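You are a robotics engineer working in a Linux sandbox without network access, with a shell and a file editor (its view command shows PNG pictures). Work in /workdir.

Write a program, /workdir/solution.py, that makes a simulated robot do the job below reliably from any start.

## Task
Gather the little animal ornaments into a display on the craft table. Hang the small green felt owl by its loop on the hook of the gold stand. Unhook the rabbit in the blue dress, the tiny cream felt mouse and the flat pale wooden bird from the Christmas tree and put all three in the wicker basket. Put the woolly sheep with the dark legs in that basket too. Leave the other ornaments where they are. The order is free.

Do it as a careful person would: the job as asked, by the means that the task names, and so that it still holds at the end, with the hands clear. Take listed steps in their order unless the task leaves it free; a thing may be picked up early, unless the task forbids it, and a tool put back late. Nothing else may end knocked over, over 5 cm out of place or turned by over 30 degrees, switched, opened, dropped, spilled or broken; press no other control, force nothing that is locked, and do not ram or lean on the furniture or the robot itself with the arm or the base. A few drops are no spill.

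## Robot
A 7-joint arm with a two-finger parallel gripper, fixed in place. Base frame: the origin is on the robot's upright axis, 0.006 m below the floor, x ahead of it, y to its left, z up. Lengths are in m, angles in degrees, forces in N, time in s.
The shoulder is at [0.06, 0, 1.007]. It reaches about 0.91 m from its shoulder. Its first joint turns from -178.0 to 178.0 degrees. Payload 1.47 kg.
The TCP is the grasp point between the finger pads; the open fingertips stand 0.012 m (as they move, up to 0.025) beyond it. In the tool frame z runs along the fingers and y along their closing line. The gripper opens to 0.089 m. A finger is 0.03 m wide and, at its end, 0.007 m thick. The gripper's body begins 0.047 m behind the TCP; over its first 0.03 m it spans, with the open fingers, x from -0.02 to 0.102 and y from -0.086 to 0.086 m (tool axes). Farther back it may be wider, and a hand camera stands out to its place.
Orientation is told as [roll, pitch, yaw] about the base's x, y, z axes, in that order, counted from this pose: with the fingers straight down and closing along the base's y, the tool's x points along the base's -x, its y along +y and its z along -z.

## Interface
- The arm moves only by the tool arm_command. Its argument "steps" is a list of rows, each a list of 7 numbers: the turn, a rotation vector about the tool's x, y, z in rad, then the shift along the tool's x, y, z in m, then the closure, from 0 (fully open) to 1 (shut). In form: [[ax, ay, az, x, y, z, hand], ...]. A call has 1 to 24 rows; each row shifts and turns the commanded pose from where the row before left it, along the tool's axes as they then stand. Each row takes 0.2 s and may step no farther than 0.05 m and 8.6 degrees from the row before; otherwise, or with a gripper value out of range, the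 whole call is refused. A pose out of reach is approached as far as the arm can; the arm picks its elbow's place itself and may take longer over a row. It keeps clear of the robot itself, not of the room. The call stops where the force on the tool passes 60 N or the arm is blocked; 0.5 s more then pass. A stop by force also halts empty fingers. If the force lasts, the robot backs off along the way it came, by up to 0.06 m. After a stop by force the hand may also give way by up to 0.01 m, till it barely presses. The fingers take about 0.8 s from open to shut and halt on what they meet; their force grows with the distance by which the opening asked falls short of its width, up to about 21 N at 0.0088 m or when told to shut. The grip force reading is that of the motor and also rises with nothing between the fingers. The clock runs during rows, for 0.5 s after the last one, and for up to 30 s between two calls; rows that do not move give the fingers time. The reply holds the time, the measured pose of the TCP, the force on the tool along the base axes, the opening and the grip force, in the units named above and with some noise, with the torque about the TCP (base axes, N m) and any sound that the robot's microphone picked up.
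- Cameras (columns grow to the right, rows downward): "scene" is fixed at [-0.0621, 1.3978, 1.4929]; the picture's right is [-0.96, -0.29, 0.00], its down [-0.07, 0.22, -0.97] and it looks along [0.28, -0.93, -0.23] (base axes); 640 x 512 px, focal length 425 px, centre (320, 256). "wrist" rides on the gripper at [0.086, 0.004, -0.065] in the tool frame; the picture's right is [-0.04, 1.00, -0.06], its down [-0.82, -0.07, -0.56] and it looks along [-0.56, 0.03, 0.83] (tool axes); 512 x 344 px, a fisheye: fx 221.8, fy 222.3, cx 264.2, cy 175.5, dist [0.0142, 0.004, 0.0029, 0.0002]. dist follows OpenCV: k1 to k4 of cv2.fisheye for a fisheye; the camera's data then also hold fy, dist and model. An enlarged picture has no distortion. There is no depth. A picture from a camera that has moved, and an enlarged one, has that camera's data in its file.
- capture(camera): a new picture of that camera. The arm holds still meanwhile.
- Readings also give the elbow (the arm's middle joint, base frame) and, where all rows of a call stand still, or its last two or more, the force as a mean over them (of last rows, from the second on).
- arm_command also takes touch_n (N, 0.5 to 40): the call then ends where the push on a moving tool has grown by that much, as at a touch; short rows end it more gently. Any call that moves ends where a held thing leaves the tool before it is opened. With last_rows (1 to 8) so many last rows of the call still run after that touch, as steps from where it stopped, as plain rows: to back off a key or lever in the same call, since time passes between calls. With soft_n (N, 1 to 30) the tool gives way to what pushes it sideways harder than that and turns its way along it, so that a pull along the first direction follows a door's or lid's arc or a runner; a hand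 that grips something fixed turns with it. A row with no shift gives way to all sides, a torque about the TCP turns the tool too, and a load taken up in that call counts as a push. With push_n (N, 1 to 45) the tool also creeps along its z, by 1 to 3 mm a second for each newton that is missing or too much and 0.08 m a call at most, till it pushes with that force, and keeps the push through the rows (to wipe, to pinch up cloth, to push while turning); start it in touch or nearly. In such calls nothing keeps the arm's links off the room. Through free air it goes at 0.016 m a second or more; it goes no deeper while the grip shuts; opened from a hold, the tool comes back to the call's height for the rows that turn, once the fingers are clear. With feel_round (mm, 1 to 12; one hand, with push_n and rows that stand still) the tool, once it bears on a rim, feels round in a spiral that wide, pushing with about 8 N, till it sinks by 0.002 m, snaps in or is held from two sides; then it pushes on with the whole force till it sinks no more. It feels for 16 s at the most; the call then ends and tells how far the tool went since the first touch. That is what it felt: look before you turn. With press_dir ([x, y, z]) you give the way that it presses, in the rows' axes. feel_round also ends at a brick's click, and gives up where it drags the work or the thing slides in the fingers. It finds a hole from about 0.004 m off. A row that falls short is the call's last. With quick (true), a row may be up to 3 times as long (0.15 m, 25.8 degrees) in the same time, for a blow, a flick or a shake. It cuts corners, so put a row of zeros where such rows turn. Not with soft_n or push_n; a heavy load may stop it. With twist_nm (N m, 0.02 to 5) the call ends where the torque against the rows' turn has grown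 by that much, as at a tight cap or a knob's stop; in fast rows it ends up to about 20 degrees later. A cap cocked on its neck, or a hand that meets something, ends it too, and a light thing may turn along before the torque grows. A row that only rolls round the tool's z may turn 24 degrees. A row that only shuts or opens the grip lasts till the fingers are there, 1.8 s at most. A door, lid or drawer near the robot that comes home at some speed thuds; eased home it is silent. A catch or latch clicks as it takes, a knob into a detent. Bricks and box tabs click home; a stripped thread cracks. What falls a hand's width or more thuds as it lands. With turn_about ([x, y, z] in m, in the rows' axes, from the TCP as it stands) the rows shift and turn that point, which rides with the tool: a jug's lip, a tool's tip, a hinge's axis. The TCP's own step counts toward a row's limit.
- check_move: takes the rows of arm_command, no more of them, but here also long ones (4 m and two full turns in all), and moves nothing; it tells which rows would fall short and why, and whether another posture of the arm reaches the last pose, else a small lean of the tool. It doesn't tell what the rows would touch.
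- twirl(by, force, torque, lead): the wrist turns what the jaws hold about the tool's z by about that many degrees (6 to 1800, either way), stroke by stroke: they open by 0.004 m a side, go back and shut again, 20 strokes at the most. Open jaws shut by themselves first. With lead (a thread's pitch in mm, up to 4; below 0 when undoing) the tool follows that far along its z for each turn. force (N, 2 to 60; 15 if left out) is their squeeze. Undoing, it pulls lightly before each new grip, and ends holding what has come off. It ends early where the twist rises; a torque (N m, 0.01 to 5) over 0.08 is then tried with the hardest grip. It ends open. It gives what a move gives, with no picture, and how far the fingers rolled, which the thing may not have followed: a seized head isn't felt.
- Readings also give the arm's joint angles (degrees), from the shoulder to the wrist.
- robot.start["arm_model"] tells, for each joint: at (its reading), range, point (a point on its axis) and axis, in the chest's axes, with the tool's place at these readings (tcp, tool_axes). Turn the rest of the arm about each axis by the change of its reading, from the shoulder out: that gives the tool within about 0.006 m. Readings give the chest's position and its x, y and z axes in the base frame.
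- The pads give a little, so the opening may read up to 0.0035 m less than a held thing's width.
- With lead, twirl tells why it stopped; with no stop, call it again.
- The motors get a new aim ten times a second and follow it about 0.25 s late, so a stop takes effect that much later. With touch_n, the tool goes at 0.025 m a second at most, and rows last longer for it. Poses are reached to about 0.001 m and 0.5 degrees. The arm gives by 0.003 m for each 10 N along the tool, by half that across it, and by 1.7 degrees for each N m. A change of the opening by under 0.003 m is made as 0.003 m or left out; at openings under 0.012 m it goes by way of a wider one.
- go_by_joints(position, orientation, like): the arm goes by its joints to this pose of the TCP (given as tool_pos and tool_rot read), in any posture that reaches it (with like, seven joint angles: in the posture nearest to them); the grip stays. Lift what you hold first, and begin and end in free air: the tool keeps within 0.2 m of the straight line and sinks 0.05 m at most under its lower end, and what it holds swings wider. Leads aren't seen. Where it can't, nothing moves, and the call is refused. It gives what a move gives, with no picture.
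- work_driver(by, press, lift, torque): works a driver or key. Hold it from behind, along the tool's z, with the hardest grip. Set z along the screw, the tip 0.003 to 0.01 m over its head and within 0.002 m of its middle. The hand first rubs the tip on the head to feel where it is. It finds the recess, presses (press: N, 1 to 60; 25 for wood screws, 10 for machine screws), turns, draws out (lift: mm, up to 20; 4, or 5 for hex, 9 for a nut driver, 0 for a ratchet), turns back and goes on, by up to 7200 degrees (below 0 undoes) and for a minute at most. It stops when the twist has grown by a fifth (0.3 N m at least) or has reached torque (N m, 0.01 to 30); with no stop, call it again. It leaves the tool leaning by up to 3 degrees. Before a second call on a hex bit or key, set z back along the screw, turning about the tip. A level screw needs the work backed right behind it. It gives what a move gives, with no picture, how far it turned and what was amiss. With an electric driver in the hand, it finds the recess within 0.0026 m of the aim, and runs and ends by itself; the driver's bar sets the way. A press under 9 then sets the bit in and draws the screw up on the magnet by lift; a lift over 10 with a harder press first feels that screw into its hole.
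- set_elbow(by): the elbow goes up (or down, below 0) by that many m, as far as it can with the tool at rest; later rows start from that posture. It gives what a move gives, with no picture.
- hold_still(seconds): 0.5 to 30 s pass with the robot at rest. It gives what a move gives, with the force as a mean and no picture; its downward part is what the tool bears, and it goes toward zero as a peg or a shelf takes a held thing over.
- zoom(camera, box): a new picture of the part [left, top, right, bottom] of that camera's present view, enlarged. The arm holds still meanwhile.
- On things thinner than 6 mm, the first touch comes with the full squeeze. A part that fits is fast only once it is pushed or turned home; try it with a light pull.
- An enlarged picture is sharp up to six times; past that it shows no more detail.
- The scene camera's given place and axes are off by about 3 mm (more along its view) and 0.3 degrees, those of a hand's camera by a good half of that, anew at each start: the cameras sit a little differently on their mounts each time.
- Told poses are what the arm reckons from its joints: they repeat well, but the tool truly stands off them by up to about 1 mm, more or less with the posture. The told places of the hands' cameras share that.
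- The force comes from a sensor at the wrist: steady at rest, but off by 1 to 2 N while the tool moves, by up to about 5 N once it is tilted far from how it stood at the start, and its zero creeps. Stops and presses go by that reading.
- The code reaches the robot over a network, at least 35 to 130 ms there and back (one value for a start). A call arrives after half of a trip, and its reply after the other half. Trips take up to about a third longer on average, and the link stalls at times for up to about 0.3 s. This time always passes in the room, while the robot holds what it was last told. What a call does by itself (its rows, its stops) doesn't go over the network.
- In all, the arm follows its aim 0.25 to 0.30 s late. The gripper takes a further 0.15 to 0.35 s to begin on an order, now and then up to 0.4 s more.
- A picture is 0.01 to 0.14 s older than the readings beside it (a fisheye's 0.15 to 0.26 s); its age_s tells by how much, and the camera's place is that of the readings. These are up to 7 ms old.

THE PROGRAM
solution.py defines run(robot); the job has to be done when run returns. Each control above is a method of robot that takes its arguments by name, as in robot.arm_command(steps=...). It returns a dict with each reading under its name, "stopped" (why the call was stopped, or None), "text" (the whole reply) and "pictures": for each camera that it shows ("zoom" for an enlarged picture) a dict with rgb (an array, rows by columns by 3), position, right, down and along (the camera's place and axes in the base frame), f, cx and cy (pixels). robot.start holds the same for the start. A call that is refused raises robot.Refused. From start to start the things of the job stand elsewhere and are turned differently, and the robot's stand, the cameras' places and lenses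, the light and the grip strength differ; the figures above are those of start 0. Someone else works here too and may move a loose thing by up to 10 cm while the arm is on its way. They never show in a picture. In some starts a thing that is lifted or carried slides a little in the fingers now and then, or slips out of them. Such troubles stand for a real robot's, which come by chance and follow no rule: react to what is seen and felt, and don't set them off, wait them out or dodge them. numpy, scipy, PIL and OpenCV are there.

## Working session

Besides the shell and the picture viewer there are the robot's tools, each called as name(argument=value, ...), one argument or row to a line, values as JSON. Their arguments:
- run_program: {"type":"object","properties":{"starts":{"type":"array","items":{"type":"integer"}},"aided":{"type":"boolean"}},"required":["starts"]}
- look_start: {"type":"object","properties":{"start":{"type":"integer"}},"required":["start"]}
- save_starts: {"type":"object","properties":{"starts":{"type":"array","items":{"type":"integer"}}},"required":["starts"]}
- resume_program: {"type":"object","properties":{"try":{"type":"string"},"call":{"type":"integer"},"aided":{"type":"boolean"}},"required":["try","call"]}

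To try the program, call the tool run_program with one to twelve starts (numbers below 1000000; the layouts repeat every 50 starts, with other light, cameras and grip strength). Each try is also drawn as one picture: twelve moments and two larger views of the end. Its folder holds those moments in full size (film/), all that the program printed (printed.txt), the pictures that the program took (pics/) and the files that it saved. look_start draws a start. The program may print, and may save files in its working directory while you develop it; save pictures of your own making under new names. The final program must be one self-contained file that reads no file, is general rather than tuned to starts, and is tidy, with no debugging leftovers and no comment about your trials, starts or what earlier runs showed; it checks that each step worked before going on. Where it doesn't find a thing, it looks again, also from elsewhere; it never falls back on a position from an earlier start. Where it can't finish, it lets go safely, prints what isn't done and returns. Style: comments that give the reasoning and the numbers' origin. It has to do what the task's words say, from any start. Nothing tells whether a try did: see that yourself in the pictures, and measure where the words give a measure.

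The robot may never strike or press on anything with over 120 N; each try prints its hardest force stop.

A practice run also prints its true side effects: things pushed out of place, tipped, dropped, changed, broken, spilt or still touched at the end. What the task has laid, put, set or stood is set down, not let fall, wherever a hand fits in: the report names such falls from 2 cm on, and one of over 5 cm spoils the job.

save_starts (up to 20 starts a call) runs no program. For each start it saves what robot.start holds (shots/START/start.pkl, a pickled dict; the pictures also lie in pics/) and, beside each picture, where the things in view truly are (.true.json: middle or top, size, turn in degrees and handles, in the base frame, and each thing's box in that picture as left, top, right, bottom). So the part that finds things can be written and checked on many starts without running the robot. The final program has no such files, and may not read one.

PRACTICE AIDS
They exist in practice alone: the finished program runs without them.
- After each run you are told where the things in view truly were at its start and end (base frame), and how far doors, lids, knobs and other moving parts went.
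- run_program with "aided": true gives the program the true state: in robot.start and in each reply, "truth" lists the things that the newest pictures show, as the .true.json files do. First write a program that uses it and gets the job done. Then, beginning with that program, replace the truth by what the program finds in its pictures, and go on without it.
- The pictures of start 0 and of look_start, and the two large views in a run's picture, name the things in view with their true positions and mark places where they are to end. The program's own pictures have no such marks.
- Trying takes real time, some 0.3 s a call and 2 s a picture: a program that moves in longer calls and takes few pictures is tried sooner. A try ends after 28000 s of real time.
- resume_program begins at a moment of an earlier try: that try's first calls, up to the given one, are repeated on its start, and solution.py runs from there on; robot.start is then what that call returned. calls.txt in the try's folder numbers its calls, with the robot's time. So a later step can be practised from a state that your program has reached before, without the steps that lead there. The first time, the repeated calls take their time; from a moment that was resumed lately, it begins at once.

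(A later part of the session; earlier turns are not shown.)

```bash
cd /workdir; cat src/g_job.py
```

```text
# ----------------------------------------------------------------------------
# The job
# ----------------------------------------------------------------------------

# The least scores at which a thing counts as found in a close look.
LYING_LIKENESS = {"sheep": 0.47, "owl": 0.53, "mouse": 0.52, "bird": 0.55, "rabbit": 0.68, "basket": 0.35,
                  "foot": 0.57}
HANGING_LIKENESS = {"mouse": 0.45, "bird": 0.74, "rabbit": 0.5}


class Job:
    def __init__(self, robot):
        self.arm = Arm(robot)
        self.at_tree = False
        self.table = None  # its height
        self.table_end = 15.0  # the bearing of its right end; until it is seen, where to look for it
        self.table_views, self.tree_views = [], []
        self.table_surveys = self.tree_surveys = 0
        self.basket = self.foot = None
        self.tree = None  # the middle of what was pictured of it
        self.lying = {"sheep", "owl"}  # the animals that are neither on the tree nor in their places
        self.hemmed_in = set()  # those of them beside which a finger has met something
        self.taken = np.zeros((0, 3))  # the parts of the basket's floor that animals cover

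    # Getting about

    def unwind(self):
        """Leave the start pose, rolling the wrist toward the middle of its range."""
        arm = self.arm
        way = -np.sign(arm.joints[6])
        arm.move(arm.position + 0.3 * (self.hub() - arm.position), arm.axes @ turn(UP, 20 * way))
        arm.move(self.hub(), arm.axes @ turn(UP, 90 * way))

    def hub(self):
        """Free air over the table's near edge, higher than the stand."""
        return polar(self.table_end + 25, 0.42, 1.22)

    def pass_gate(self):
        """Beside the tree there is room to turn the hand between level and down."""
        self.arm.swing(polar(self.table_end, 0.36, 1.5), aim(self.table_end, 10))

    def face_tree(self, degrees):
        """With the arm folded, the fingers stay a hand's length short of the twigs."""
        self.at_tree = True
        self.arm.swing(polar(degrees, 0.31, 1.51), aim(degrees, 0))

    def to_table(self):
        arm = self.arm
        arm.back_out()
        if self.at_tree:
            self.face_tree(azimuth(arm.position))
            self.pass_gate()
            self.at_tree = False
        pose = self.hub(), aim(azimuth(self.hub()), 90)
        with suppress(FellShort):  # with a joint at its end, the rest of the way goes by the joints
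            arm.swing(*pose)
        arm.untwist(*pose)

    def to_tree(self, degrees):
        if not self.at_tree:
            self.to_table()
            self.pass_gate()
        self.face_tree(degrees)

    # Finding things on the table

    def get_bearings(self):
        """Find the gold stand, which marks the table's end toward the tree."""
        self.unwind()
        for aside in (0, 30, -30):
            self.to_table()
            self.arm.swing(self.hub(), aim(azimuth(self.hub()) + aside, 60))
            # A table's usual height is near enough for a bearing.
            foot = lying_candidates([TableView(self.arm.picture())], "foot", 0.75)[0]
            if foot.likeness > LYING_LIKENESS["foot"]:
                self.table_end = azimuth(foot.middle) - 8
                return
        raise Trouble("the table with the stand was not seen")

    def survey_table(self):
        """Picture the table from four places, other ones each time."""
        arm = self.arm
        self.to_table()
        start = self.table_end + (0, 20, 8)[self.table_surveys % 3]
        self.table_surveys += 1
        views = []
        for degrees, radius, height in ((40, 0.47, 1.25), (30, 0.35, 1.15), (15, 0.47, 1.25), (5, 0.35, 1.15)):
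            arm.swing(polar(start + degrees, radius, height), aim(start + degrees, 60))
            views.append(TableView(arm.picture()))
        self.table_views, self.table = views, self.table or table_height(views)
        self.basket, self.foot = (lying_candidates(views, kind, self.table)[0] for kind in ("basket", "foot"))

    def find(self, name, look):
        """The result of a close look; if there is none, that of another after a new survey."""
        for again in (not self.table_views, True):
            if again:
                self.survey_table()
            found = look()
            if found is not None:
                return found
        raise Trouble(f"the {name} was not seen on the table")

    def look_at_animal(self, kind):
        """An animal on the table and its loop, each of its likeliest places seen from two sides."""
        for guess in lying_candidates(self.table_views, kind, self.table)[:3]:
            gap, away = beside_basket(guess.middle, self.basket)
            if gap < -0.03:
                continue
            over, pictures = guess.middle + 0.11 * ramp(gap, 0.07, 0) * away, []  # to see past the rim
            # The hand stays nearer to the robot than the stand is, unless it passes well beside it.
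            out = azimuth(over)
            limit = 0.72 if out > azimuth(self.foot.middle) + 18 else radial(self.foot.middle) - 0.15
            over = polar(out, min(radial(over), limit), self.table + 0.24)
            for aside in (0.07, -0.04):
                self.arm.place_camera(over + aside * heading(out + 90), aim(out, 72))
                pictures.append(self.arm.close_up(guess.middle, 0.12))
            found = self.recognise(kind, pictures, guess.middle)
            if found:
                return found
        return None

    def recognise(self, kind, pictures, near):
        """The animal and its loop, if close pictures show something more like it than like any other."""
        views = [TableView(picture) for picture in pictures]
        for _, middle, _, _ in lying_candidates(views, kind, self.table, near):
            if not all(view.frames(middle, 0.035) for view in views):
                continue  # the picture's edge may cut an animal's size off a larger thing
            fits = {other: fit_lying(views, other, middle) for other in self.lying | {kind}}
            margins = {other: fit[0].likeness - LYING_LIKENESS[other] for other, fit in fits.items()}
            # Glints on the stand's foot look a little like a pale animal.
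            least = 0.08 if distance(middle, self.foot.middle) < 0.055 else 0
            if margins[kind] >= max(least, *margins.values()) and beside_basket(middle, self.basket)[0] > -0.03:
                # A body looks much the same from either end; its loop tells which is the head.
                ways = [(fit, lying_loop([LoopView(picture) for picture in pictures], fit)) for fit in fits[kind]]
                return max(ways, key=lambda way: way[0].likeness + way[1].seen.mean())
        return None

    def look_at_basket(self):
        """Measure the basket anew, and tell which parts of its floor are taken."""
        place = self.basket.middle
        for _ in range(3):
            # From straight above, the outline is the rim. The hand leans aside, out of the way.
            self.arm.place_camera(polar(azimuth(place), radial(place) + 0.03, self.table + 0.34),
                                  aim(azimuth(place), 75) @ turn(X, 30))
            view = TableView(self.arm.picture())
            basket = lying_candidates([view], "basket", self.table, place)[0]
            if basket.likeness < 0.25:
                break
            if distance(level(basket.middle), level(place)) < 0.03 and basket.likeness > LYING_LIKENESS["basket"]:
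                # Its two ends look alike; keep calling the same one its front.
                self.basket = basket._replace(yaw=self.basket.yaw + wrap(basket.yaw - self.basket.yaw, 180))
                return taken_floor(view, self.basket, self.table)
            place = basket.middle
        return None

    def basket_stayed(self):
        """A last glance from low over the basket. One end may be out of view, which costs up to 25 mm."""
        now = lying_candidates([TableView(self.arm.picture())], "basket", self.table, self.basket.middle)[0]
        return distance(level(now.middle), level(self.basket.middle)) < 0.03

    def look_at_stand(self):
        foot = level(self.foot.middle) + self.table * UP
        views, out, top = [], azimuth(foot), foot + ROD[1, 2] * UP
        for aside, up in ((-0.04, 0.17), (0.05, 0.22), (0.14, 0.17)):
            self.arm.place_camera(top - 0.2 * heading(out) + aside * heading(out + 90) + up * UP,
                                  aim(out - 100 * aside, 40))
            views.append(TableView(self.arm.close_up(top, 0.13)))
        stand = Stand(views, foot)
        return stand if stand.score > 0.7 else None

    # Taking and laying down

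    def set_fingertips(self, thing, sides, behind, height):
        """Put the shut fingertips down a little behind an animal's middle, on what is about so high there.

        Of the given sides, counted from its head, they face the one with the barest wood. Give that direction.
        """
        arm, place = self.arm, level(thing.middle) + self.table * UP
        options = []
        for yaw in np.add(thing.yaw, sides):
            start, end = place - behind * heading(yaw), place + 0.065 * heading(yaw)
            grip = table_grip(start, {yaw: 0, yaw + 180: 0, yaw + 90: 10, yaw - 90: 10}, 0, self.basket, self.foot)
            merit = bareness(self.table_views, start) + bareness(self.table_views, end) + 30 * min(grip.room, 0)
            options.append((merit, yaw, grip))
        _, yaw, grip = max(options)
        if grip.room < -2 * CLEARANCE:
            raise Trouble("there is no room for the hand beside it")
        touching = grip.position + height * UP
        arm.grip(0)
        arm.swing(touching + 0.12 * grip.way_up, grip.axes)
        arm.mark_way_out()
        arm.feel(touching - 0.015 * grip.way_up, grip.axes)
        if arm.position[2] > touching[2] + 0.015:
            raise Trouble("the hand met something on its way down")
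        return heading(yaw)

    def roll_over(self, owl):
        """Roll the owl off its side, onto its back or belly, under the fingertips."""
        self.arm.stroke(0.035 * self.set_fingertips(owl, [-90, 90], 6 * MM, 2 * PATTERNS["owl"].height))
        self.arm.move(self.arm.position + 0.02 * UP, step=3 * MM)
        self.arm.back_out()

    def shove(self, thing, length):
        """Push an animal about 4 cm over the table, from any side but that of its loop."""
        arm, behind = self.arm, length / 2 + 0.02
        way = self.set_fingertips(thing, np.arange(-120, 121, 30), behind, 0)
        arm.move(arm.position + 2 * MM * UP)
        arm.mark_way_out()
        arm.feel(arm.position + (behind + 0.01) * way)
        arm.back_out()

    def ready_to_take(self, kind, opening):
        """Find an animal, and shift it until it lies fit to be taken. Give it, its loop and the grip."""
        for _ in range(7):
            self.arm.closure = 0.0
            thing, loop = self.find(kind, lambda: self.look_at_animal(kind))
            along = heading(thing.yaw)
            place = thing.middle + along * (along @ (thing.origin - thing.middle) - ANIMALS[kind].grip * MM)
            place[2] -= PATTERNS[kind].height
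            # The owl's loop should be on the camera's side, which is up when it is hung.
            yaws = {thing.yaw: 0, thing.yaw + 180: 25 if kind == "owl" else 0}
            grip = table_grip(place, yaws, opening, self.basket, self.foot)
            if grip.room < 0 or kind in self.hemmed_in:
                self.hemmed_in.discard(kind)
                self.shove(thing, PATTERNS[kind].length)
            elif kind == "owl" and abs(loop.axes[2, 0]) > 0.5:
                # Only a loop that stands on edge ends up open to the hook, which comes from the side.
                self.roll_over(thing)
            else:
                return thing, loop, grip
        raise Trouble("it could not be brought to lie fit to be taken")

    def pick_up(self, kind):
        """Lift an animal off the table; give its loop in the tool's frame."""
        arm, opening = self.arm, ANIMALS[kind].span * MM + 0.028
        thing, loop, (down, axes, _, back) = self.ready_to_take(kind, opening)
        arm.closure = 1 - opening / WIDEST
        arm.swing(down + 0.12 * back, axes)
        if beside_basket(thing.middle, self.basket)[0] > 0.05:
            last_look = fit_lying([TableView(arm.close_up(thing.middle, 0.1))], kind, thing.middle)[0]
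            if distance(last_look.middle, thing.middle) > 0.01 or last_look.likeness < 0.6 * thing.likeness:
                raise Trouble("it no longer lies where it was seen")
        arm.mark_way_out()
        clear = arm.feel(down + 0.05 * back, axes)
        arm.mark_way_out()
        if not clear or arm.feel(down - 0.015 * back) or arm.position[2] > down[2] + 0.012:
            self.hemmed_in.add(kind)
            raise Trouble("the fingers did not meet the table where it was seen")
        self.table = arm.position[2] - hand_depth(axes, opening)
        # The fingertips come forward as they shut.
        arm.move(level(arm.position) + (self.table + hand_depth(axes, 0.025) + 1.5 * MM) * UP)
        loop = loop.relative(arm.position, arm.axes)
        arm.take()
        arm.back_out()
        return loop

    def lay_in_basket(self, kind, way_round):
        """Lower the hand onto a free part of the basket's floor, and open it there."""
        arm, animal = self.arm, ANIMALS[kind]
        balls = MM * (np.array(animal.balls) + [animal.grip, 0]) * [way_round, 1]
        opening = max(animal.width * MM, arm.gap) + 0.011
        for choice in range(3):
            place, axes = free_spots(self.basket, self.table, self.taken, balls, opening)[choice]
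            arm.swing(place + 0.15 * UP, axes)
            arm.mark_way_out()
            # Someone may have moved the basket meanwhile; the later choices follow a fresh measurement.
            if (choice > 0 or self.basket_stayed()) and arm.feel(place + BASKET_RIM * UP, axes):
                arm.mark_way_out()
                arm.feel(place - 6 * MM * UP)
            # It may come to rest on the other animals; a touch any higher is the wall or the rim.
            if arm.position[2] < place[2] + 0.04:
                break
            arm.back_out()
            self.find("basket", self.look_at_basket)
        else:
            raise Trouble("the hand could not get down into the basket")
        arm.move(arm.position + 3 * MM * UP)  # fingers that bear on the floor would drag the basket along
        arm.let_go(opening)
        if kind == "bird":
            # Left on edge it would stand 6 cm tall, in the way of what comes next. A finger lays it over.
            inward = arm.axes[:, 1] * np.copysign(1, level(self.basket.middle - place) @ arm.axes[:, 1])
            arm.move(arm.position + 0.032 * UP, step=0.012)
            arm.feel(arm.position + 0.03 * inward + 0.008 * UP)
        arm.back_out()
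        arm.grip(0)
        if arm.gap > THINNEST:
            raise Trouble("it clings to the fingers")
        arm.closure = 0.0

    def check_basket(self, kind, felt):
        """Make sure that an animal has arrived; `felt` tells whether the pads held it all the way down."""
        now = self.find("basket", self.look_at_basket)
        new = [point for point in now if not (np.linalg.norm(self.taken - point, axis=1) < 8 * MM).any()]
        share = len(new) * 5**2 / ANIMALS[kind].area  # the points lie 5 mm apart
        if not felt and share < 0.6:
            raise Trouble("it was not seen in the basket")
        if share < 0.25:
            # It may be hidden among the others. If the hand has dragged it out again, it lies on the table.
            self.survey_table()
            if self.look_at_animal(kind):
                raise Trouble("it lies beside the basket")
            print(f"The {kind}: it was let go in the basket, but cannot be told from the others there.")
        self.taken = now

    def set_down(self):
        """Open the hand on a bare part of the table, for whatever may still be in it."""
        arm = self.arm
        arm.swing(self.hub(), aim(azimuth(self.hub()), 60))
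        place = bare_spot(TableView(arm.picture()), self.table, self.foot)
        grip = table_grip(place, {azimuth(place) + 90: 0, azimuth(place) - 90: 0}, 0.06, self.basket, self.foot)
        arm.swing(place + 0.17 * UP, grip.axes)
        arm.mark_way_out()
        arm.feel(place)
        arm.let_go(0.06)
        self.to_table()

    # The tree

    def survey_tree(self):
        """Picture the tree's near side from four places, other ones each time."""
        arm, degrees = self.arm, self.table_end - 55
        for _ in range(3):
            self.to_tree(degrees)
            seen = foliage_bearing(View(arm.picture()))
            degrees = degrees - 20 if seen is None else seen
        up = (0, -0.04, 0.03)[self.tree_surveys % 3]
        self.tree_surveys += 1
        views = []
        # The hand turns as it moves, so that all four pictures frame the same part of the tree.
        for aside, height, pitch in ((0.0, 1.52, 3), (-0.06, 1.48, 0), (-0.12, 1.53, 5), (-0.17, 1.49, 0)):
            arm.swing(polar(degrees, 0.29, height + up) + aside * heading(degrees + 90),
                      aim(degrees - 150 * aside - 8, pitch))
            views.append(TreeView(arm.picture([140, 0, 390, 250])))
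        self.tree_views, self.tree = views, polar(degrees - 5, 0.56, 1.52)

    def look_at_hanging(self, guess):
        """An ornament on the tree, seen closely from three sides."""
        arm, out, views = self.arm, azimuth(guess.knot), []
        half = -0.45 * outline_samples(guess.kind)[0][:, 1].min()  # about half its length
        self.to_tree(out)
        for aside, up in ((0.04, 0.0), (-0.03, 0.06), (-0.1, 0.0)):
            eye = guess.knot - 0.18 * heading(out) + aside * heading(out + 90) + up * UP
            arm.mark_way_out()
            # A wrong guess may lie deep in the tree, with twigs in the way.
            if not arm.place_camera(eye, aim(out - 120 * aside, 0), step=8 * MM, touch=TOUCH):
                arm.back_out()
                return None
            views.append(TreeView(arm.close_up(guess.knot + (0.005 - half) * UP, 0.045 + half)))
        arm.way_out.clear()
        thing = Hanging(views, guess.kind, guess.knot, 8 * MM)
        return thing if thing.body > HANGING_LIKENESS[thing.kind] and thing.loop > 0.25 else None

    def find_hanging(self, kind):
        """Look closely at an ornament's likeliest places on the tree; if that fails, again after a new survey."""
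        for again in (not self.tree_views, True):
            if again:
                self.survey_tree()
            for guess in hanging_candidates(self.tree_views, kind, self.tree):
                thing = guess.body > 0.8 * HANGING_LIKENESS[kind] and self.look_at_hanging(guess)
                if thing:
                    return thing
        return None

    def unhook(self, thing):
        """Take an ornament by its body and draw its loop off over the twig's end."""
        arm, animal, out = self.arm, ANIMALS[thing.kind], azimuth(thing.knot)
        inward = out + wrap(thing.loop_yaw - out, 180)
        # Along the twig the way is clear of other twigs; the wrist follows that as far as it can.
        yaw = np.clip(inward, out - 40, out + 40)
        if thing.kind == "bird":
            yaw += 0.4 * wrap(thing.plate_yaw + 90 - yaw, 180)  # it turns on its twig for the rest
        place = thing.knot - animal.grip * MM * UP - 8 * MM * heading(yaw)
        # Lifted so far, the loop has the twig at its widest part.
        lift = 13 * MM * UP
        axes = within_reach(place + lift, aim(yaw, 0), pivot=heading(yaw - 90))
        # At least a centimetre to spare on each side, and no more, for the sake of the twigs around.
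        opening = 0.045 if thing.kind == "mouse" else 0.055
        arm.closure = 1 - opening / WIDEST
        arm.move(place - 0.09 * heading(yaw), axes)
        arm.mark_way_out()
        arm.wait(0.5)
        at_rest = arm.force
        if not arm.feel(place) and distance(arm.position, place) > 5 * MM:
            raise Trouble("the hand met a twig")
        try:
            arm.take()
            arm.move(place + lift, step=4 * MM)
            if not self.draw(place + lift, -heading(inward), at_rest):
                arm.feel(place + lift)
                raise Trouble("its loop did not come off the twig")
        except Trouble:
            arm.let_go(opening)
            raise
        arm.way_out.clear()

    def draw(self, start, along, at_rest):
        """Follow a twig outward in short steps, steering away from any rub. False if the way stays barred."""
        arm, goal = self.arm, start
        for _ in range(35):
            push = arm.force - at_rest
            aside = push - (push @ along) * along
            if np.linalg.norm(aside) > 1.2:  # N, four times the noise at rest
                goal, along = goal + 2.5 * MM * unit(aside), unit(along + 0.08 * unit(aside))
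            if np.linalg.norm(push) < TOUCH:
                goal = goal + 6 * MM * along
            arm.move(goal, step=4 * MM)
            # The twigs end within 6 cm of the loops.
            if distance(goal, start) > 0.085 and distance(arm.force, at_rest) < 2:
                return True
        return False

    # The whole

    def put_in_basket(self, kind):
        """Bring an animal to the basket from wherever it is now."""
        thing = None if kind in self.lying else self.find_hanging(kind)
        if thing:
            self.unhook(thing)
            self.lying.add(kind)
        if self.at_tree:
            self.to_table()
        way_round, felt = 1, True
        try:
            self.find("basket", self.look_at_basket)
            if not thing:
                way_round = np.sign(self.pick_up(kind).axes[0, 2])
            self.lay_in_basket(kind, way_round)
        except Slipped as slip:
            # What has left the pads may still hang in the fingers' links, so they open in the basket.
            print(f"The {kind}: {slip}.")
            self.arm.back_out()
            self.lay_in_basket(kind, way_round)
            felt = False
        self.check_basket(kind, felt)

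    def hang_owl(self):
        """Pick the owl up, thread its loop over the hook, and let it hang."""
        hook = Hook(self.arm, self.find("stand", self.look_at_stand))
        loop = self.pick_up("owl")
        # Gripped more than about 25 degrees askew, or head down, its loop could not be squared to the hook.
        if abs(loop.axes[1, 2]) > 0.4 or (aim(0, 16) @ loop.axes)[2, 2] < 0.8:
            raise Trouble("it has to be taken anew where there is more room")
        hook.approach(loop.centred(), self.table)
        hook.thread(loop)
        hook.release()

    def recover(self):
        """Get back to the hub with open fingers."""
        for _ in range(3):
            try:
                self.to_table()
                if self.arm.closure == 1:
                    self.set_down()
                return
            except Trouble as trouble:
                print(f"On the way back: {trouble}.")
        raise Trouble("the arm could not get back over the table")

    def attempt(self, kind):
        """Bring one animal to its place, beginning anew with fresh pictures after any trouble."""
        for _ in range(5):
            try:
                if kind == "owl":
                    self.hang_owl()
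                else:
                    self.put_in_basket(kind)
                self.lying.discard(kind)
                return True
            except Trouble as trouble:
                print(f"The {kind}: {trouble}.")
            self.recover()
            self.table_views, self.tree_views = [], []
            if self.arm.hard_stops > 2:
                raise Trouble("the arm keeps meeting things that were not seen")
        return False


def run(robot):
    undone = list(ANIMALS)
    try:
        job = Job(robot)
        job.get_bearings()
        job.survey_table()
        # The owl comes last, so that nothing shakes the stand once it hangs.
        for kind in ANIMALS:
            if job.attempt(kind):
                undone.remove(kind)
        job.recover()
    except Trouble as trouble:
        print(f"Stopped: {trouble}.")
    print(f"Not done: the {', the '.join(undone)}." if undone else "All five animals are in their places.")
```

```bash
cd /workdir; cat src/f_whook.py src/d_owl.py src/e_arm.py
```

```text
# ----------------------------------------------------------------------------
# Hanging the owl
# ----------------------------------------------------------------------------


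class Hook:
    """The work at the stand's hook, watched by both cameras. Held loops are told in the tool's frame."""

    def __init__(self, arm, stand):
        self.arm, self.stand = arm, stand
        self.seat = stand.bend - 0.012 * stand.out  # on the level part, behind the upturned tip
        # The hand's camera sees the loop edge on. The fixed one sees its face, but sits less true
        # on its mount, so it is aligned on the stand first.
        self.backdrop = TableView(self.scene_picture())
        self.offset, self.clarity = stand.offset_in(self.backdrop)

    def scene_picture(self):
        return self.arm.close_up(self.stand.tip, 0.08, "scene")

    def views(self, middle):
        """Pictures of a place near the hook; the fixed camera's only if the tree does not hide the stand."""
        wrist = LoopView(self.arm.close_up(middle, 0.045))
        if self.clarity < 0.5:
            return [wrist]
        scene = LoopView(self.scene_picture(), self.backdrop)
        scene.eye -= self.offset
        return [wrist, scene]

    def measured(self, loop):
        """The held loop as it sits now: the felt may have slid or turned between the pads."""
        arm = self.arm
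        guess = loop.centred().moved(arm.position, arm.axes)
        fit = fit_loop(self.views(guess.knot + guess.axes @ LOOP_MIDDLE), guess.knot, guess.axes, (3, 15, 15),
                       tilts=np.arange(-36, 37, 12))
        # Against something of its own colour the cord hardly shows, and chance lines score up to 0.45.
        return fit.relative(arm.position, arm.axes) if fit.seen.mean() > 0.5 else loop.centred()

    def holding(self, loop, point):
        """The tool pose that squares the loop to the hook, with its middle at a point."""
        # With the fingers any more level, the wrist would hang as low as the basket's rim.
        out, rows = azimuth(self.stand.tip), grid(np.arange(-35, 36), np.arange(8, 25))
        R = aim(out + rows[:, 0], rows[:, 1])
        square = np.abs(R @ loop.axes[:, 0] @ self.stand.out) + R @ loop.axes[:, 2] @ UP
        R = R[np.argmax(square + 0.3 * R[:, :, 2] @ heading(out))]
        return point - R @ (loop.knot + loop.axes @ LOOP_MIDDLE), R

    def approach(self, loop, table):
        """Turn the owl upright and bring its loop in front of the hook's tip."""
        arm, out = self.arm, azimuth(self.stand.tip)
        place, axes = self.holding(loop, self.stand.tip + 0.025 * self.stand.out)
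        # The wrist bends over from down to level only while it stays in the arm's plane.
        arm.swing(polar(out, radial(place) - 0.2, table + 0.16), aim(out, 80))
        arm.raise_elbow()
        arm.mark_way_out()
        arm.swing(polar(out, radial(place) - 0.15, place[2]), aim(out, 8))
        arm.mark_way_out()
        arm.move(place - 0.08 * axes[:, 2], axes)
        arm.mark_way_out()
        if not arm.feel(place):
            raise Trouble("the hand met something on its way to the hook")

    def thread(self, loop):
        """Lead the loop over the tip and along the rod, and lower its top onto the rod."""
        arm, stand = self.arm, self.stand
        course = stand.tip + 0.02 * stand.out, stand.tip + 4 * MM * stand.out, stand.bend + 2 * MM * UP, self.seat
        for _ in range(3):
            loop = self.measured(loop)
            for point in course:
                arm.mark_way_out()
                if not arm.feel(*self.holding(loop, point)):
                    break
            else:
                loop = self.measured(loop)
                if self.caught(loop):
                    return
            arm.back_out(keep=3)  # to the front of the tip
        raise Trouble("the loop did not go over the hook")

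    def caught(self, loop):
        """Whether the rod runs through the loop: it has to look so, and to bear a light pull."""
        arm, stand = self.arm, self.stand
        view = TableView(arm.close_up(stand.bend, 0.045))
        shift, clarity = stand.offset_in(view)
        if clarity < 0.4 or np.linalg.norm(shift) > 0.01:
            raise Trouble("the hook is no longer where it was seen")
        now = loop.moved(arm.position, arm.axes)
        miss = self.seat - now.knot - now.axes @ LOOP_MIDDLE
        if np.linalg.norm(miss @ now.axes[:, 1:]) > 0.01 or cord_on_rod(view, stand) is None:  # 1 cm of play
            return False
        arm.mark_way_out()
        arm.feel(arm.position + miss)
        # The loop's top is 13 mm over the rod now, give or take that play.
        return not arm.move(arm.position - 0.023 * now.axes[:, 2], step=MM, touch=TOUCH)

    def sliding(self):
        """How far behind the bend the hanging loop has got, if it slides along the rod; None if it stays."""
        places = []
        for seconds in 0.5, 1.5, 6:
            self.arm.wait(seconds)
            view = TableView(self.arm.close_up(self.stand.bend - 0.03 * self.stand.out, 0.06))
            places.append(cord_on_rod(view, self.stand))
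            if places[-1] is None:
                raise Trouble("it was not seen on the hook after letting go")
            if places[-1] - places[0] > 2 * MM:  # twice what a loop at rest seems to move
                return places[-1]
        return None

    def steady(self, place, wrist):
        """Stop a sliding owl with the back of the shut fingers, lead it to the bend, and ease away from it."""
        arm, stand = self.arm, self.stand

        def pose(behind, short=5 * MM):
            # Level with the owl's middle. The hand turns at the wrist, so the forearm gets no nearer to the tree.
            point = stand.bend - behind * stand.out - 0.052 * UP
            yaw = bearing(point - wrist)
            return point - short * heading(yaw), turn(UP, yaw - bearing(arm.axes[:, 2])) @ arm.axes

        touching = 0.03  # from the middle of the fingers to that of the owl
        # It slides on for some 15 mm until the hand is there; the post stands 0.11 m behind the bend.
        ahead = min(place + touching + 0.018, 0.08)
        arm.closure = 1.0
        arm.mark_way_out()
        arm.move(*pose(ahead, 0.05))
        if arm.feel(*pose(ahead)) and arm.move(*pose(touching + 5 * MM), step=2 * MM, touch=TOUCH):
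            arm.wait(3)
            # The loop only catches if the fingers leave no faster than it slides, about 1 mm a second.
            arm.move(arm.position - 0.015 * stand.out, step=0.2 * MM)
        arm.move(arm.position - 0.05 * arm.axes[:, 2], step=0.01)
        arm.closure = 0.0
        arm.back_out(keep=2)

    def release(self):
        """Let go, and see that the owl hangs and stays."""
        arm = self.arm
        del arm.way_out[2:]  # the empty hand leaves straight back, not along the rod
        arm.move(arm.position + 2 * MM * UP)
        arm.let_go(0.055)
        wrist = arm.position - HAND * arm.axes[:, 2]
        arm.move(arm.position - 0.1 * arm.axes[:, 2], step=0.012)
        for _ in range(15):
            place = self.sliding()
            if place is None:
                return
            self.steady(place, wrist)
        raise Trouble("it keeps sliding along the rod")


# ----------------------------------------------------------------------------
# Seeing a loop, on the table or in the hand
# ----------------------------------------------------------------------------


class LoopView(View):
    """A picture in which to look for cord.

    With an earlier view from the same fixed camera, only what has changed since is kept.
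    """

    def __init__(self, picture, before=None):
        super().__init__(picture)
        self.marks = (self.tones() - (before.tones() if before else 0)) * [1, 2, 2]

    def cord(self, points, directions):
        """Evidence (0..1) for a line that differs from both its sides in the same way."""
        aside = CORD * unit(np.cross(points - self.eye, directions) + 1e-9)
        middle, left, right = (self.sample(self.marks, points + k * aside) for k in (0, 1, -1))
        return np.tanh(np.sqrt(((middle - left) * (middle - right)).sum(-1).clip(0)) / 0.4)


class Loop(NamedTuple):
    knot: np.ndarray
    axes: np.ndarray
    seen: np.ndarray  # how much of the cord each view shows

    def moved(self, position, axes):
        """The loop in the base frame, if it was told in a frame with this pose."""
        return self._replace(knot=position + axes @ self.knot, axes=axes @ self.axes)

    def relative(self, position, axes):
        """The reverse of `moved`."""
        return self.moved(-axes.T @ position, axes.T)

    def centred(self):
        """The loop (in the tool's frame) once the pads have squared its animal up between them."""
        knot, up = self.knot * [1, 0, 1], unit(self.axes[:, 2] * [1, 0, 1])
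        return self._replace(knot=knot, axes=np.column_stack([Y, np.cross(up, Y), up]))


def fit_loop(views, knot, axes, reach, tilts=(0,), rolls=(0,)):
    """A loop near a guess: within a reach (mm, along its own axes), tilted in its plane or rolled."""
    points, directions = along_polyline(LOOP, 3 * MM)

    def pose(rows):
        R = axes @ turn(X, rows[:, 3]) @ turn(Y, rows[:, 4]) @ turn(UP, rows[:, 5])
        return knot + (LOOP_MIDDLE + rows[:, :3]) @ axes.T - R @ LOOP_MIDDLE, R

    def seen(rows):
        knots, R = pose(rows)
        cord = placed(points, knots, R), placed(directions, 0 * knots, R)
        return np.array([view.cord(*cord).mean(1) for view in views])

    def score(rows):
        # A slight pull to the guess settles what the pictures leave open. Lines beyond the reach
        # belong to the room.
        pull = 0.03 * np.linalg.norm(rows / [0.01, 0.01, 0.01, 30, 30, 90], axis=1)
        return seen(rows).mean(0) - pull - (np.abs(rows[:, :3]) / MM > np.add(reach, 0.5)).any(1)

    rows = grid(*(MM * np.arange(-far, far + 0.1, 1.5) for far in reach), tilts, [0], rolls)
    best, _ = climb(score, rows[np.argsort(-score(rows))[:30]], [1.5 * MM] * 3 + [6] * 3, rounds=14)
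    (knot_found,), (axes_found,) = pose(best[None])
    return Loop(knot_found, axes_found, seen(best[None])[:, 0])


def lying_loop(views, thing):
    """The loop of a lying animal, on edge, flat or anywhere between."""
    on_edge = np.column_stack([heading(thing.yaw + 90), UP, heading(thing.yaw)])
    return fit_loop(views, thing.origin, on_edge, (6, 9, 6), rolls=np.arange(-90, 90, 15))


def cord_on_rod(view, stand):
    """How far behind the bend a cord crosses in front of the gold rod; None if there is none.

    Anywhere else a loop seen edge on is too like the upright lines of the room behind it.
    """
    rod = along_polyline(stand.foot + ROD[:3] @ turn(UP, stand.yaw).T, 0.25 * MM)[0][12:]
    lines = rod + MM * np.arange(-10, 10, 0.5)[:, None, None] * UP
    # The rod shows within a few millimetres of where it was measured; only its yellowest 3 mm are used.
    lines = lines[np.argsort(view.sample(view.gold, lines).mean(1))[-6:]]
    breaks = line_contrast(view, -view.gold, lines, UP, 1.3 * CORD).mean(0)
    # Cord is less yellow than the rod by 0.3 or more, and the rod's own shine by a tenth of that.
    return (stand.bend - rod[np.argmax(breaks)]) @ stand.out if breaks.max() > 0.12 else None


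# ----------------------------------------------------------------------------
# The arm
# ----------------------------------------------------------------------------

SHOULDER = np.array([0.06, 0, 1.007])
FINGERS_DOWN = np.diag([-1.0, 1, -1])  # the pose from which the robot counts roll, pitch and yaw
HAND = 0.247  # from the wrist to the TCP, along the tool
REACH = 0.63  # from shoulder to wrist; by the arm's model it is fully stretched at 0.649
ROLL = 150  # degrees to either side; the last joint ends at 175, and a drifting elbow uses up some
WIDEST = 0.089
THINNEST = 2 * MM  # the bird's plate reads over twice that, empty fingers 0
TOUCH = 3.0  # N; the force reading is off by up to 2 N while the tool moves


class Trouble(Exception):
    """A step did not work; the text tells what was seen or felt."""


class Slipped(Trouble):
    """The thing that was carried is no longer between the pads."""


class FellShort(Trouble):
    """The arm did not get to a pose."""


def polar(degrees, radius, height):
    return level(SHOULDER) + radius * heading(degrees) + height * UP


def azimuth(point):
    return bearing(point - SHOULDER)


def radial(point):
    return np.linalg.norm(level(point - SHOULDER), axis=-1)


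def aim(yaw, pitch):
    """Tool axes for fingers that point along a bearing, pitched down, with the camera on top."""
    return turn(UP, yaw) @ turn(Y, pitch) @ np.column_stack([UP, -Y, X])


def roll(position, axes):
    """How far the wrist is rolled from the middle of its range, where the fingers close across the arm's plane."""
    across = heading(azimuth(position) - 90) @ axes
    return np.degrees(np.arctan2(across[..., 0], across[..., 1]))


def fingertips(gap):
    """How far the fingertips stand beyond the TCP: they swing on 55 mm links."""
    return np.sqrt(0.055**2 - (gap / 2 - 0.009)**2) - 0.030


def stretch(position, axes):
    """How far the wrist gets from the shoulder: it sits 0.076 m off the tool's axis."""
    behind = position - HAND * axes[..., 2] - SHOULDER
    along = (behind * axes[..., 2]).sum(-1)
    return np.hypot(along, np.linalg.norm(np.cross(behind, axes[..., 2]), axis=-1) - 0.076)


def within_reach(position, axes, pivot=None):
    """The axes, with the fingers raised (outward, or about a pivot) as far as it takes to get there."""
    pivot = heading(azimuth(position) - 90) if pivot is None else pivot
    leaned = turn(pivot, np.arange(0, 50, 2)) @ axes
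    return leaned[np.argmin(np.maximum(stretch(position, leaned), REACH))]


class Arm:
    """Checked moves and aimed pictures."""

    def __init__(self, robot):
        self.robot, self.closure = robot, 0.0
        self.carrying, self.hard_stops = False, 0
        self.way_out = []  # poses that lead back to free air, the nearest last
        self.lenses = {camera: self.picture(camera=camera) for camera in ("wrist", "scene")}
        self.note(robot.start)
        wrist = View(self.lenses["wrist"])
        self.camera = self.axes.T @ (wrist.eye - self.position)
        self.camera_axes = self.axes.T @ wrist.axes

    def call(self, control, **arguments):
        try:
            return getattr(self.robot, control)(**arguments)
        except self.robot.Refused as refusal:
            raise Trouble(f"{control} was refused: {refusal}") from None

    def note(self, reply):
        """Take over a reply's readings; tell why the call stopped, if it did."""
        self.position = np.array(reply["tool_pos"])
        self.axes = Rotation.from_euler("xyz", reply["tool_rot"], degrees=True).as_matrix() @ FINGERS_DOWN
        self.gap, self.joints = reply["finger_gap"], np.array(reply["joint angles"])
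        self.force = np.array(reply["ft_force"])
        if self.carrying and self.gap < THINNEST:
            self.carrying = False
            raise Slipped("it slipped from the fingers")
        return reply["stopped"] or ""

    def follow(self, path, axes, step, touch):
        """Go along path(0..1) while turning to the axes. False if a touch ended the move."""
        spin = Rotation.from_matrix(self.axes.T @ axes).as_rotvec()
        longest = max(distance(path(t), path(t + 0.05)) for t in np.arange(0, 0.99, 0.05)) / 0.05
        count = int(np.ceil(max(longest / step, angle_between(self.axes, axes) / 8, 1)))
        rows = []
        for i in range(count):
            now = self.axes @ Rotation.from_rotvec(spin * i / count).as_matrix()
            shift = now.T @ (path((i + 1) / count) - path(i / count))
            rows.append([*(spin / count).tolist(), *shift.tolist(), self.closure])
        options = {"touch_n": touch} if touch else {}
        for first in range(0, count, 24):
            stopped = self.note(self.call("arm_command", steps=rows[first:first + 24], **options))
            if "as much as was asked" in stopped:
                return False
            if "left the tool" in stopped:
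                # Once the fingers have followed up, their gap tells whether it is gone or has only slid.
                self.wait(1)
                done = min(np.linspace(0, 1, 101), key=lambda t: distance(path(t), self.position))
                miss = self.position - path(done)
                return self.follow(lambda t: path(done + t * (1 - done)) + (1 - t) * miss, axes, step, touch)
            if stopped:
                self.hard_stops += 1
                raise Trouble(stopped)
        # A pose out of reach does not count as a stop. A twig's pull alone holds the arm back by less.
        if distance(self.position, path(1)) > 0.015 or angle_between(self.axes, axes) > 5:
            raise FellShort("the arm fell short of a pose")
        return True

    def move(self, position, axes=None, step=0.04, touch=None):
        """Go in a straight line."""
        start = self.position
        return self.follow(lambda t: start + t * (position - start), self.axes if axes is None else axes,
                           step, touch)

    def feel(self, position, axes=None):
        """Go slowly in a straight line; False if the tool touched something on the way."""
        return self.move(position, axes, step=5 * MM, touch=TOUCH)

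    def stroke(self, shift):
        """Go slowly sideways, with the fingertips kept lightly on what they touch."""
        row = [0, 0, 0, *(self.axes.T @ shift / 24).tolist(), self.closure]
        self.note(self.call("arm_command", steps=[row] * 24, push_n=TOUCH))

    def swing(self, position, axes, step=0.04, touch=None):
        """Go on an arc about the shoulder, which keeps the wrist away from the robot's body."""
        start, end = (np.array([azimuth(p), radial(p), p[2]]) for p in (self.position, position))
        rolled = roll(position, axes) - roll(self.position, self.axes)
        if abs(rolled) > 100:
            # Go in halves: the shortest turn might lead through the end of the wrist's range.
            half = (end - start) / 2
            halfway = polar(*(start + half)), turn(UP, half[0]) @ self.axes @ turn(UP, rolled / 2)
            return self.swing(*halfway, step, touch) and self.swing(position, axes, step, touch)
        return self.follow(lambda t: polar(*(start + t * (end - start))), within_reach(position, axes), step, touch)

    def mark_way_out(self):
        self.way_out.append((self.position, self.axes))

    def back_out(self, keep=0):
        """Go back through the marked poses, all but the first few."""
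        while len(self.way_out) > keep:
            self.move(*self.way_out.pop(), step=0.012)

    def grip(self, gap):
        self.carrying = False
        self.closure = float(np.clip(1 - gap / WIDEST, 0, 1))
        self.note(self.call("arm_command", steps=[[0] * 6 + [self.closure]] * 3))

    def take(self):
        """Shut the fingers fully: plush keeps giving, and would work loose from any fixed opening."""
        self.grip(0)
        self.wait(0.5)
        if self.gap < THINNEST:
            raise Trouble("the fingers shut on nothing")
        self.carrying = True

    def let_go(self, gap):
        """Open in stages, so that the squeezed felt does not spring away."""
        for stage in np.linspace(self.gap, gap, 4)[1:]:
            self.grip(stage)

    def wait(self, seconds):
        self.note(self.call("hold_still", seconds=seconds))

    def raise_elbow(self):
        self.note(self.call("set_elbow", by=0.1))

    def untwist(self, position, axes):
        """Take a pose with the rolling joints near their middles; long moves let them wind up."""
        angles = Rotation.from_matrix(axes @ FINGERS_DOWN).as_euler("xyz", degrees=True)
        self.note(self.call("go_by_joints", position=position.tolist(), orientation=angles.tolist(),
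                            like=[azimuth(position), -5, 0, 85, 0, 100, 0]))

    def place_camera(self, eye, axes, step=0.04, touch=None):
        return self.swing(eye - axes @ self.camera, axes, step, touch)

    def picture(self, box=None, camera="wrist"):
        if box is None:
            return self.call("capture", camera=camera)["pictures"][camera]
        return self.call("zoom", camera=camera, box=[int(edge) for edge in box])["pictures"]["zoom"]

    def close_up(self, point, radius, camera="wrist"):
        """An enlarged picture of what lies within a radius of a point."""
        lens = View(self.lenses[camera])
        if camera == "wrist":
            lens.eye, lens.axes = self.position + self.axes @ self.camera, self.axes @ self.camera_axes
        half = min(lens.pixels(radius, point), 110)  # wider boxes come out with too little detail
        middle = np.clip(lens.project(point), half, lens.size - half)
        return self.picture([*(middle - half), *(middle + half)], camera)
```

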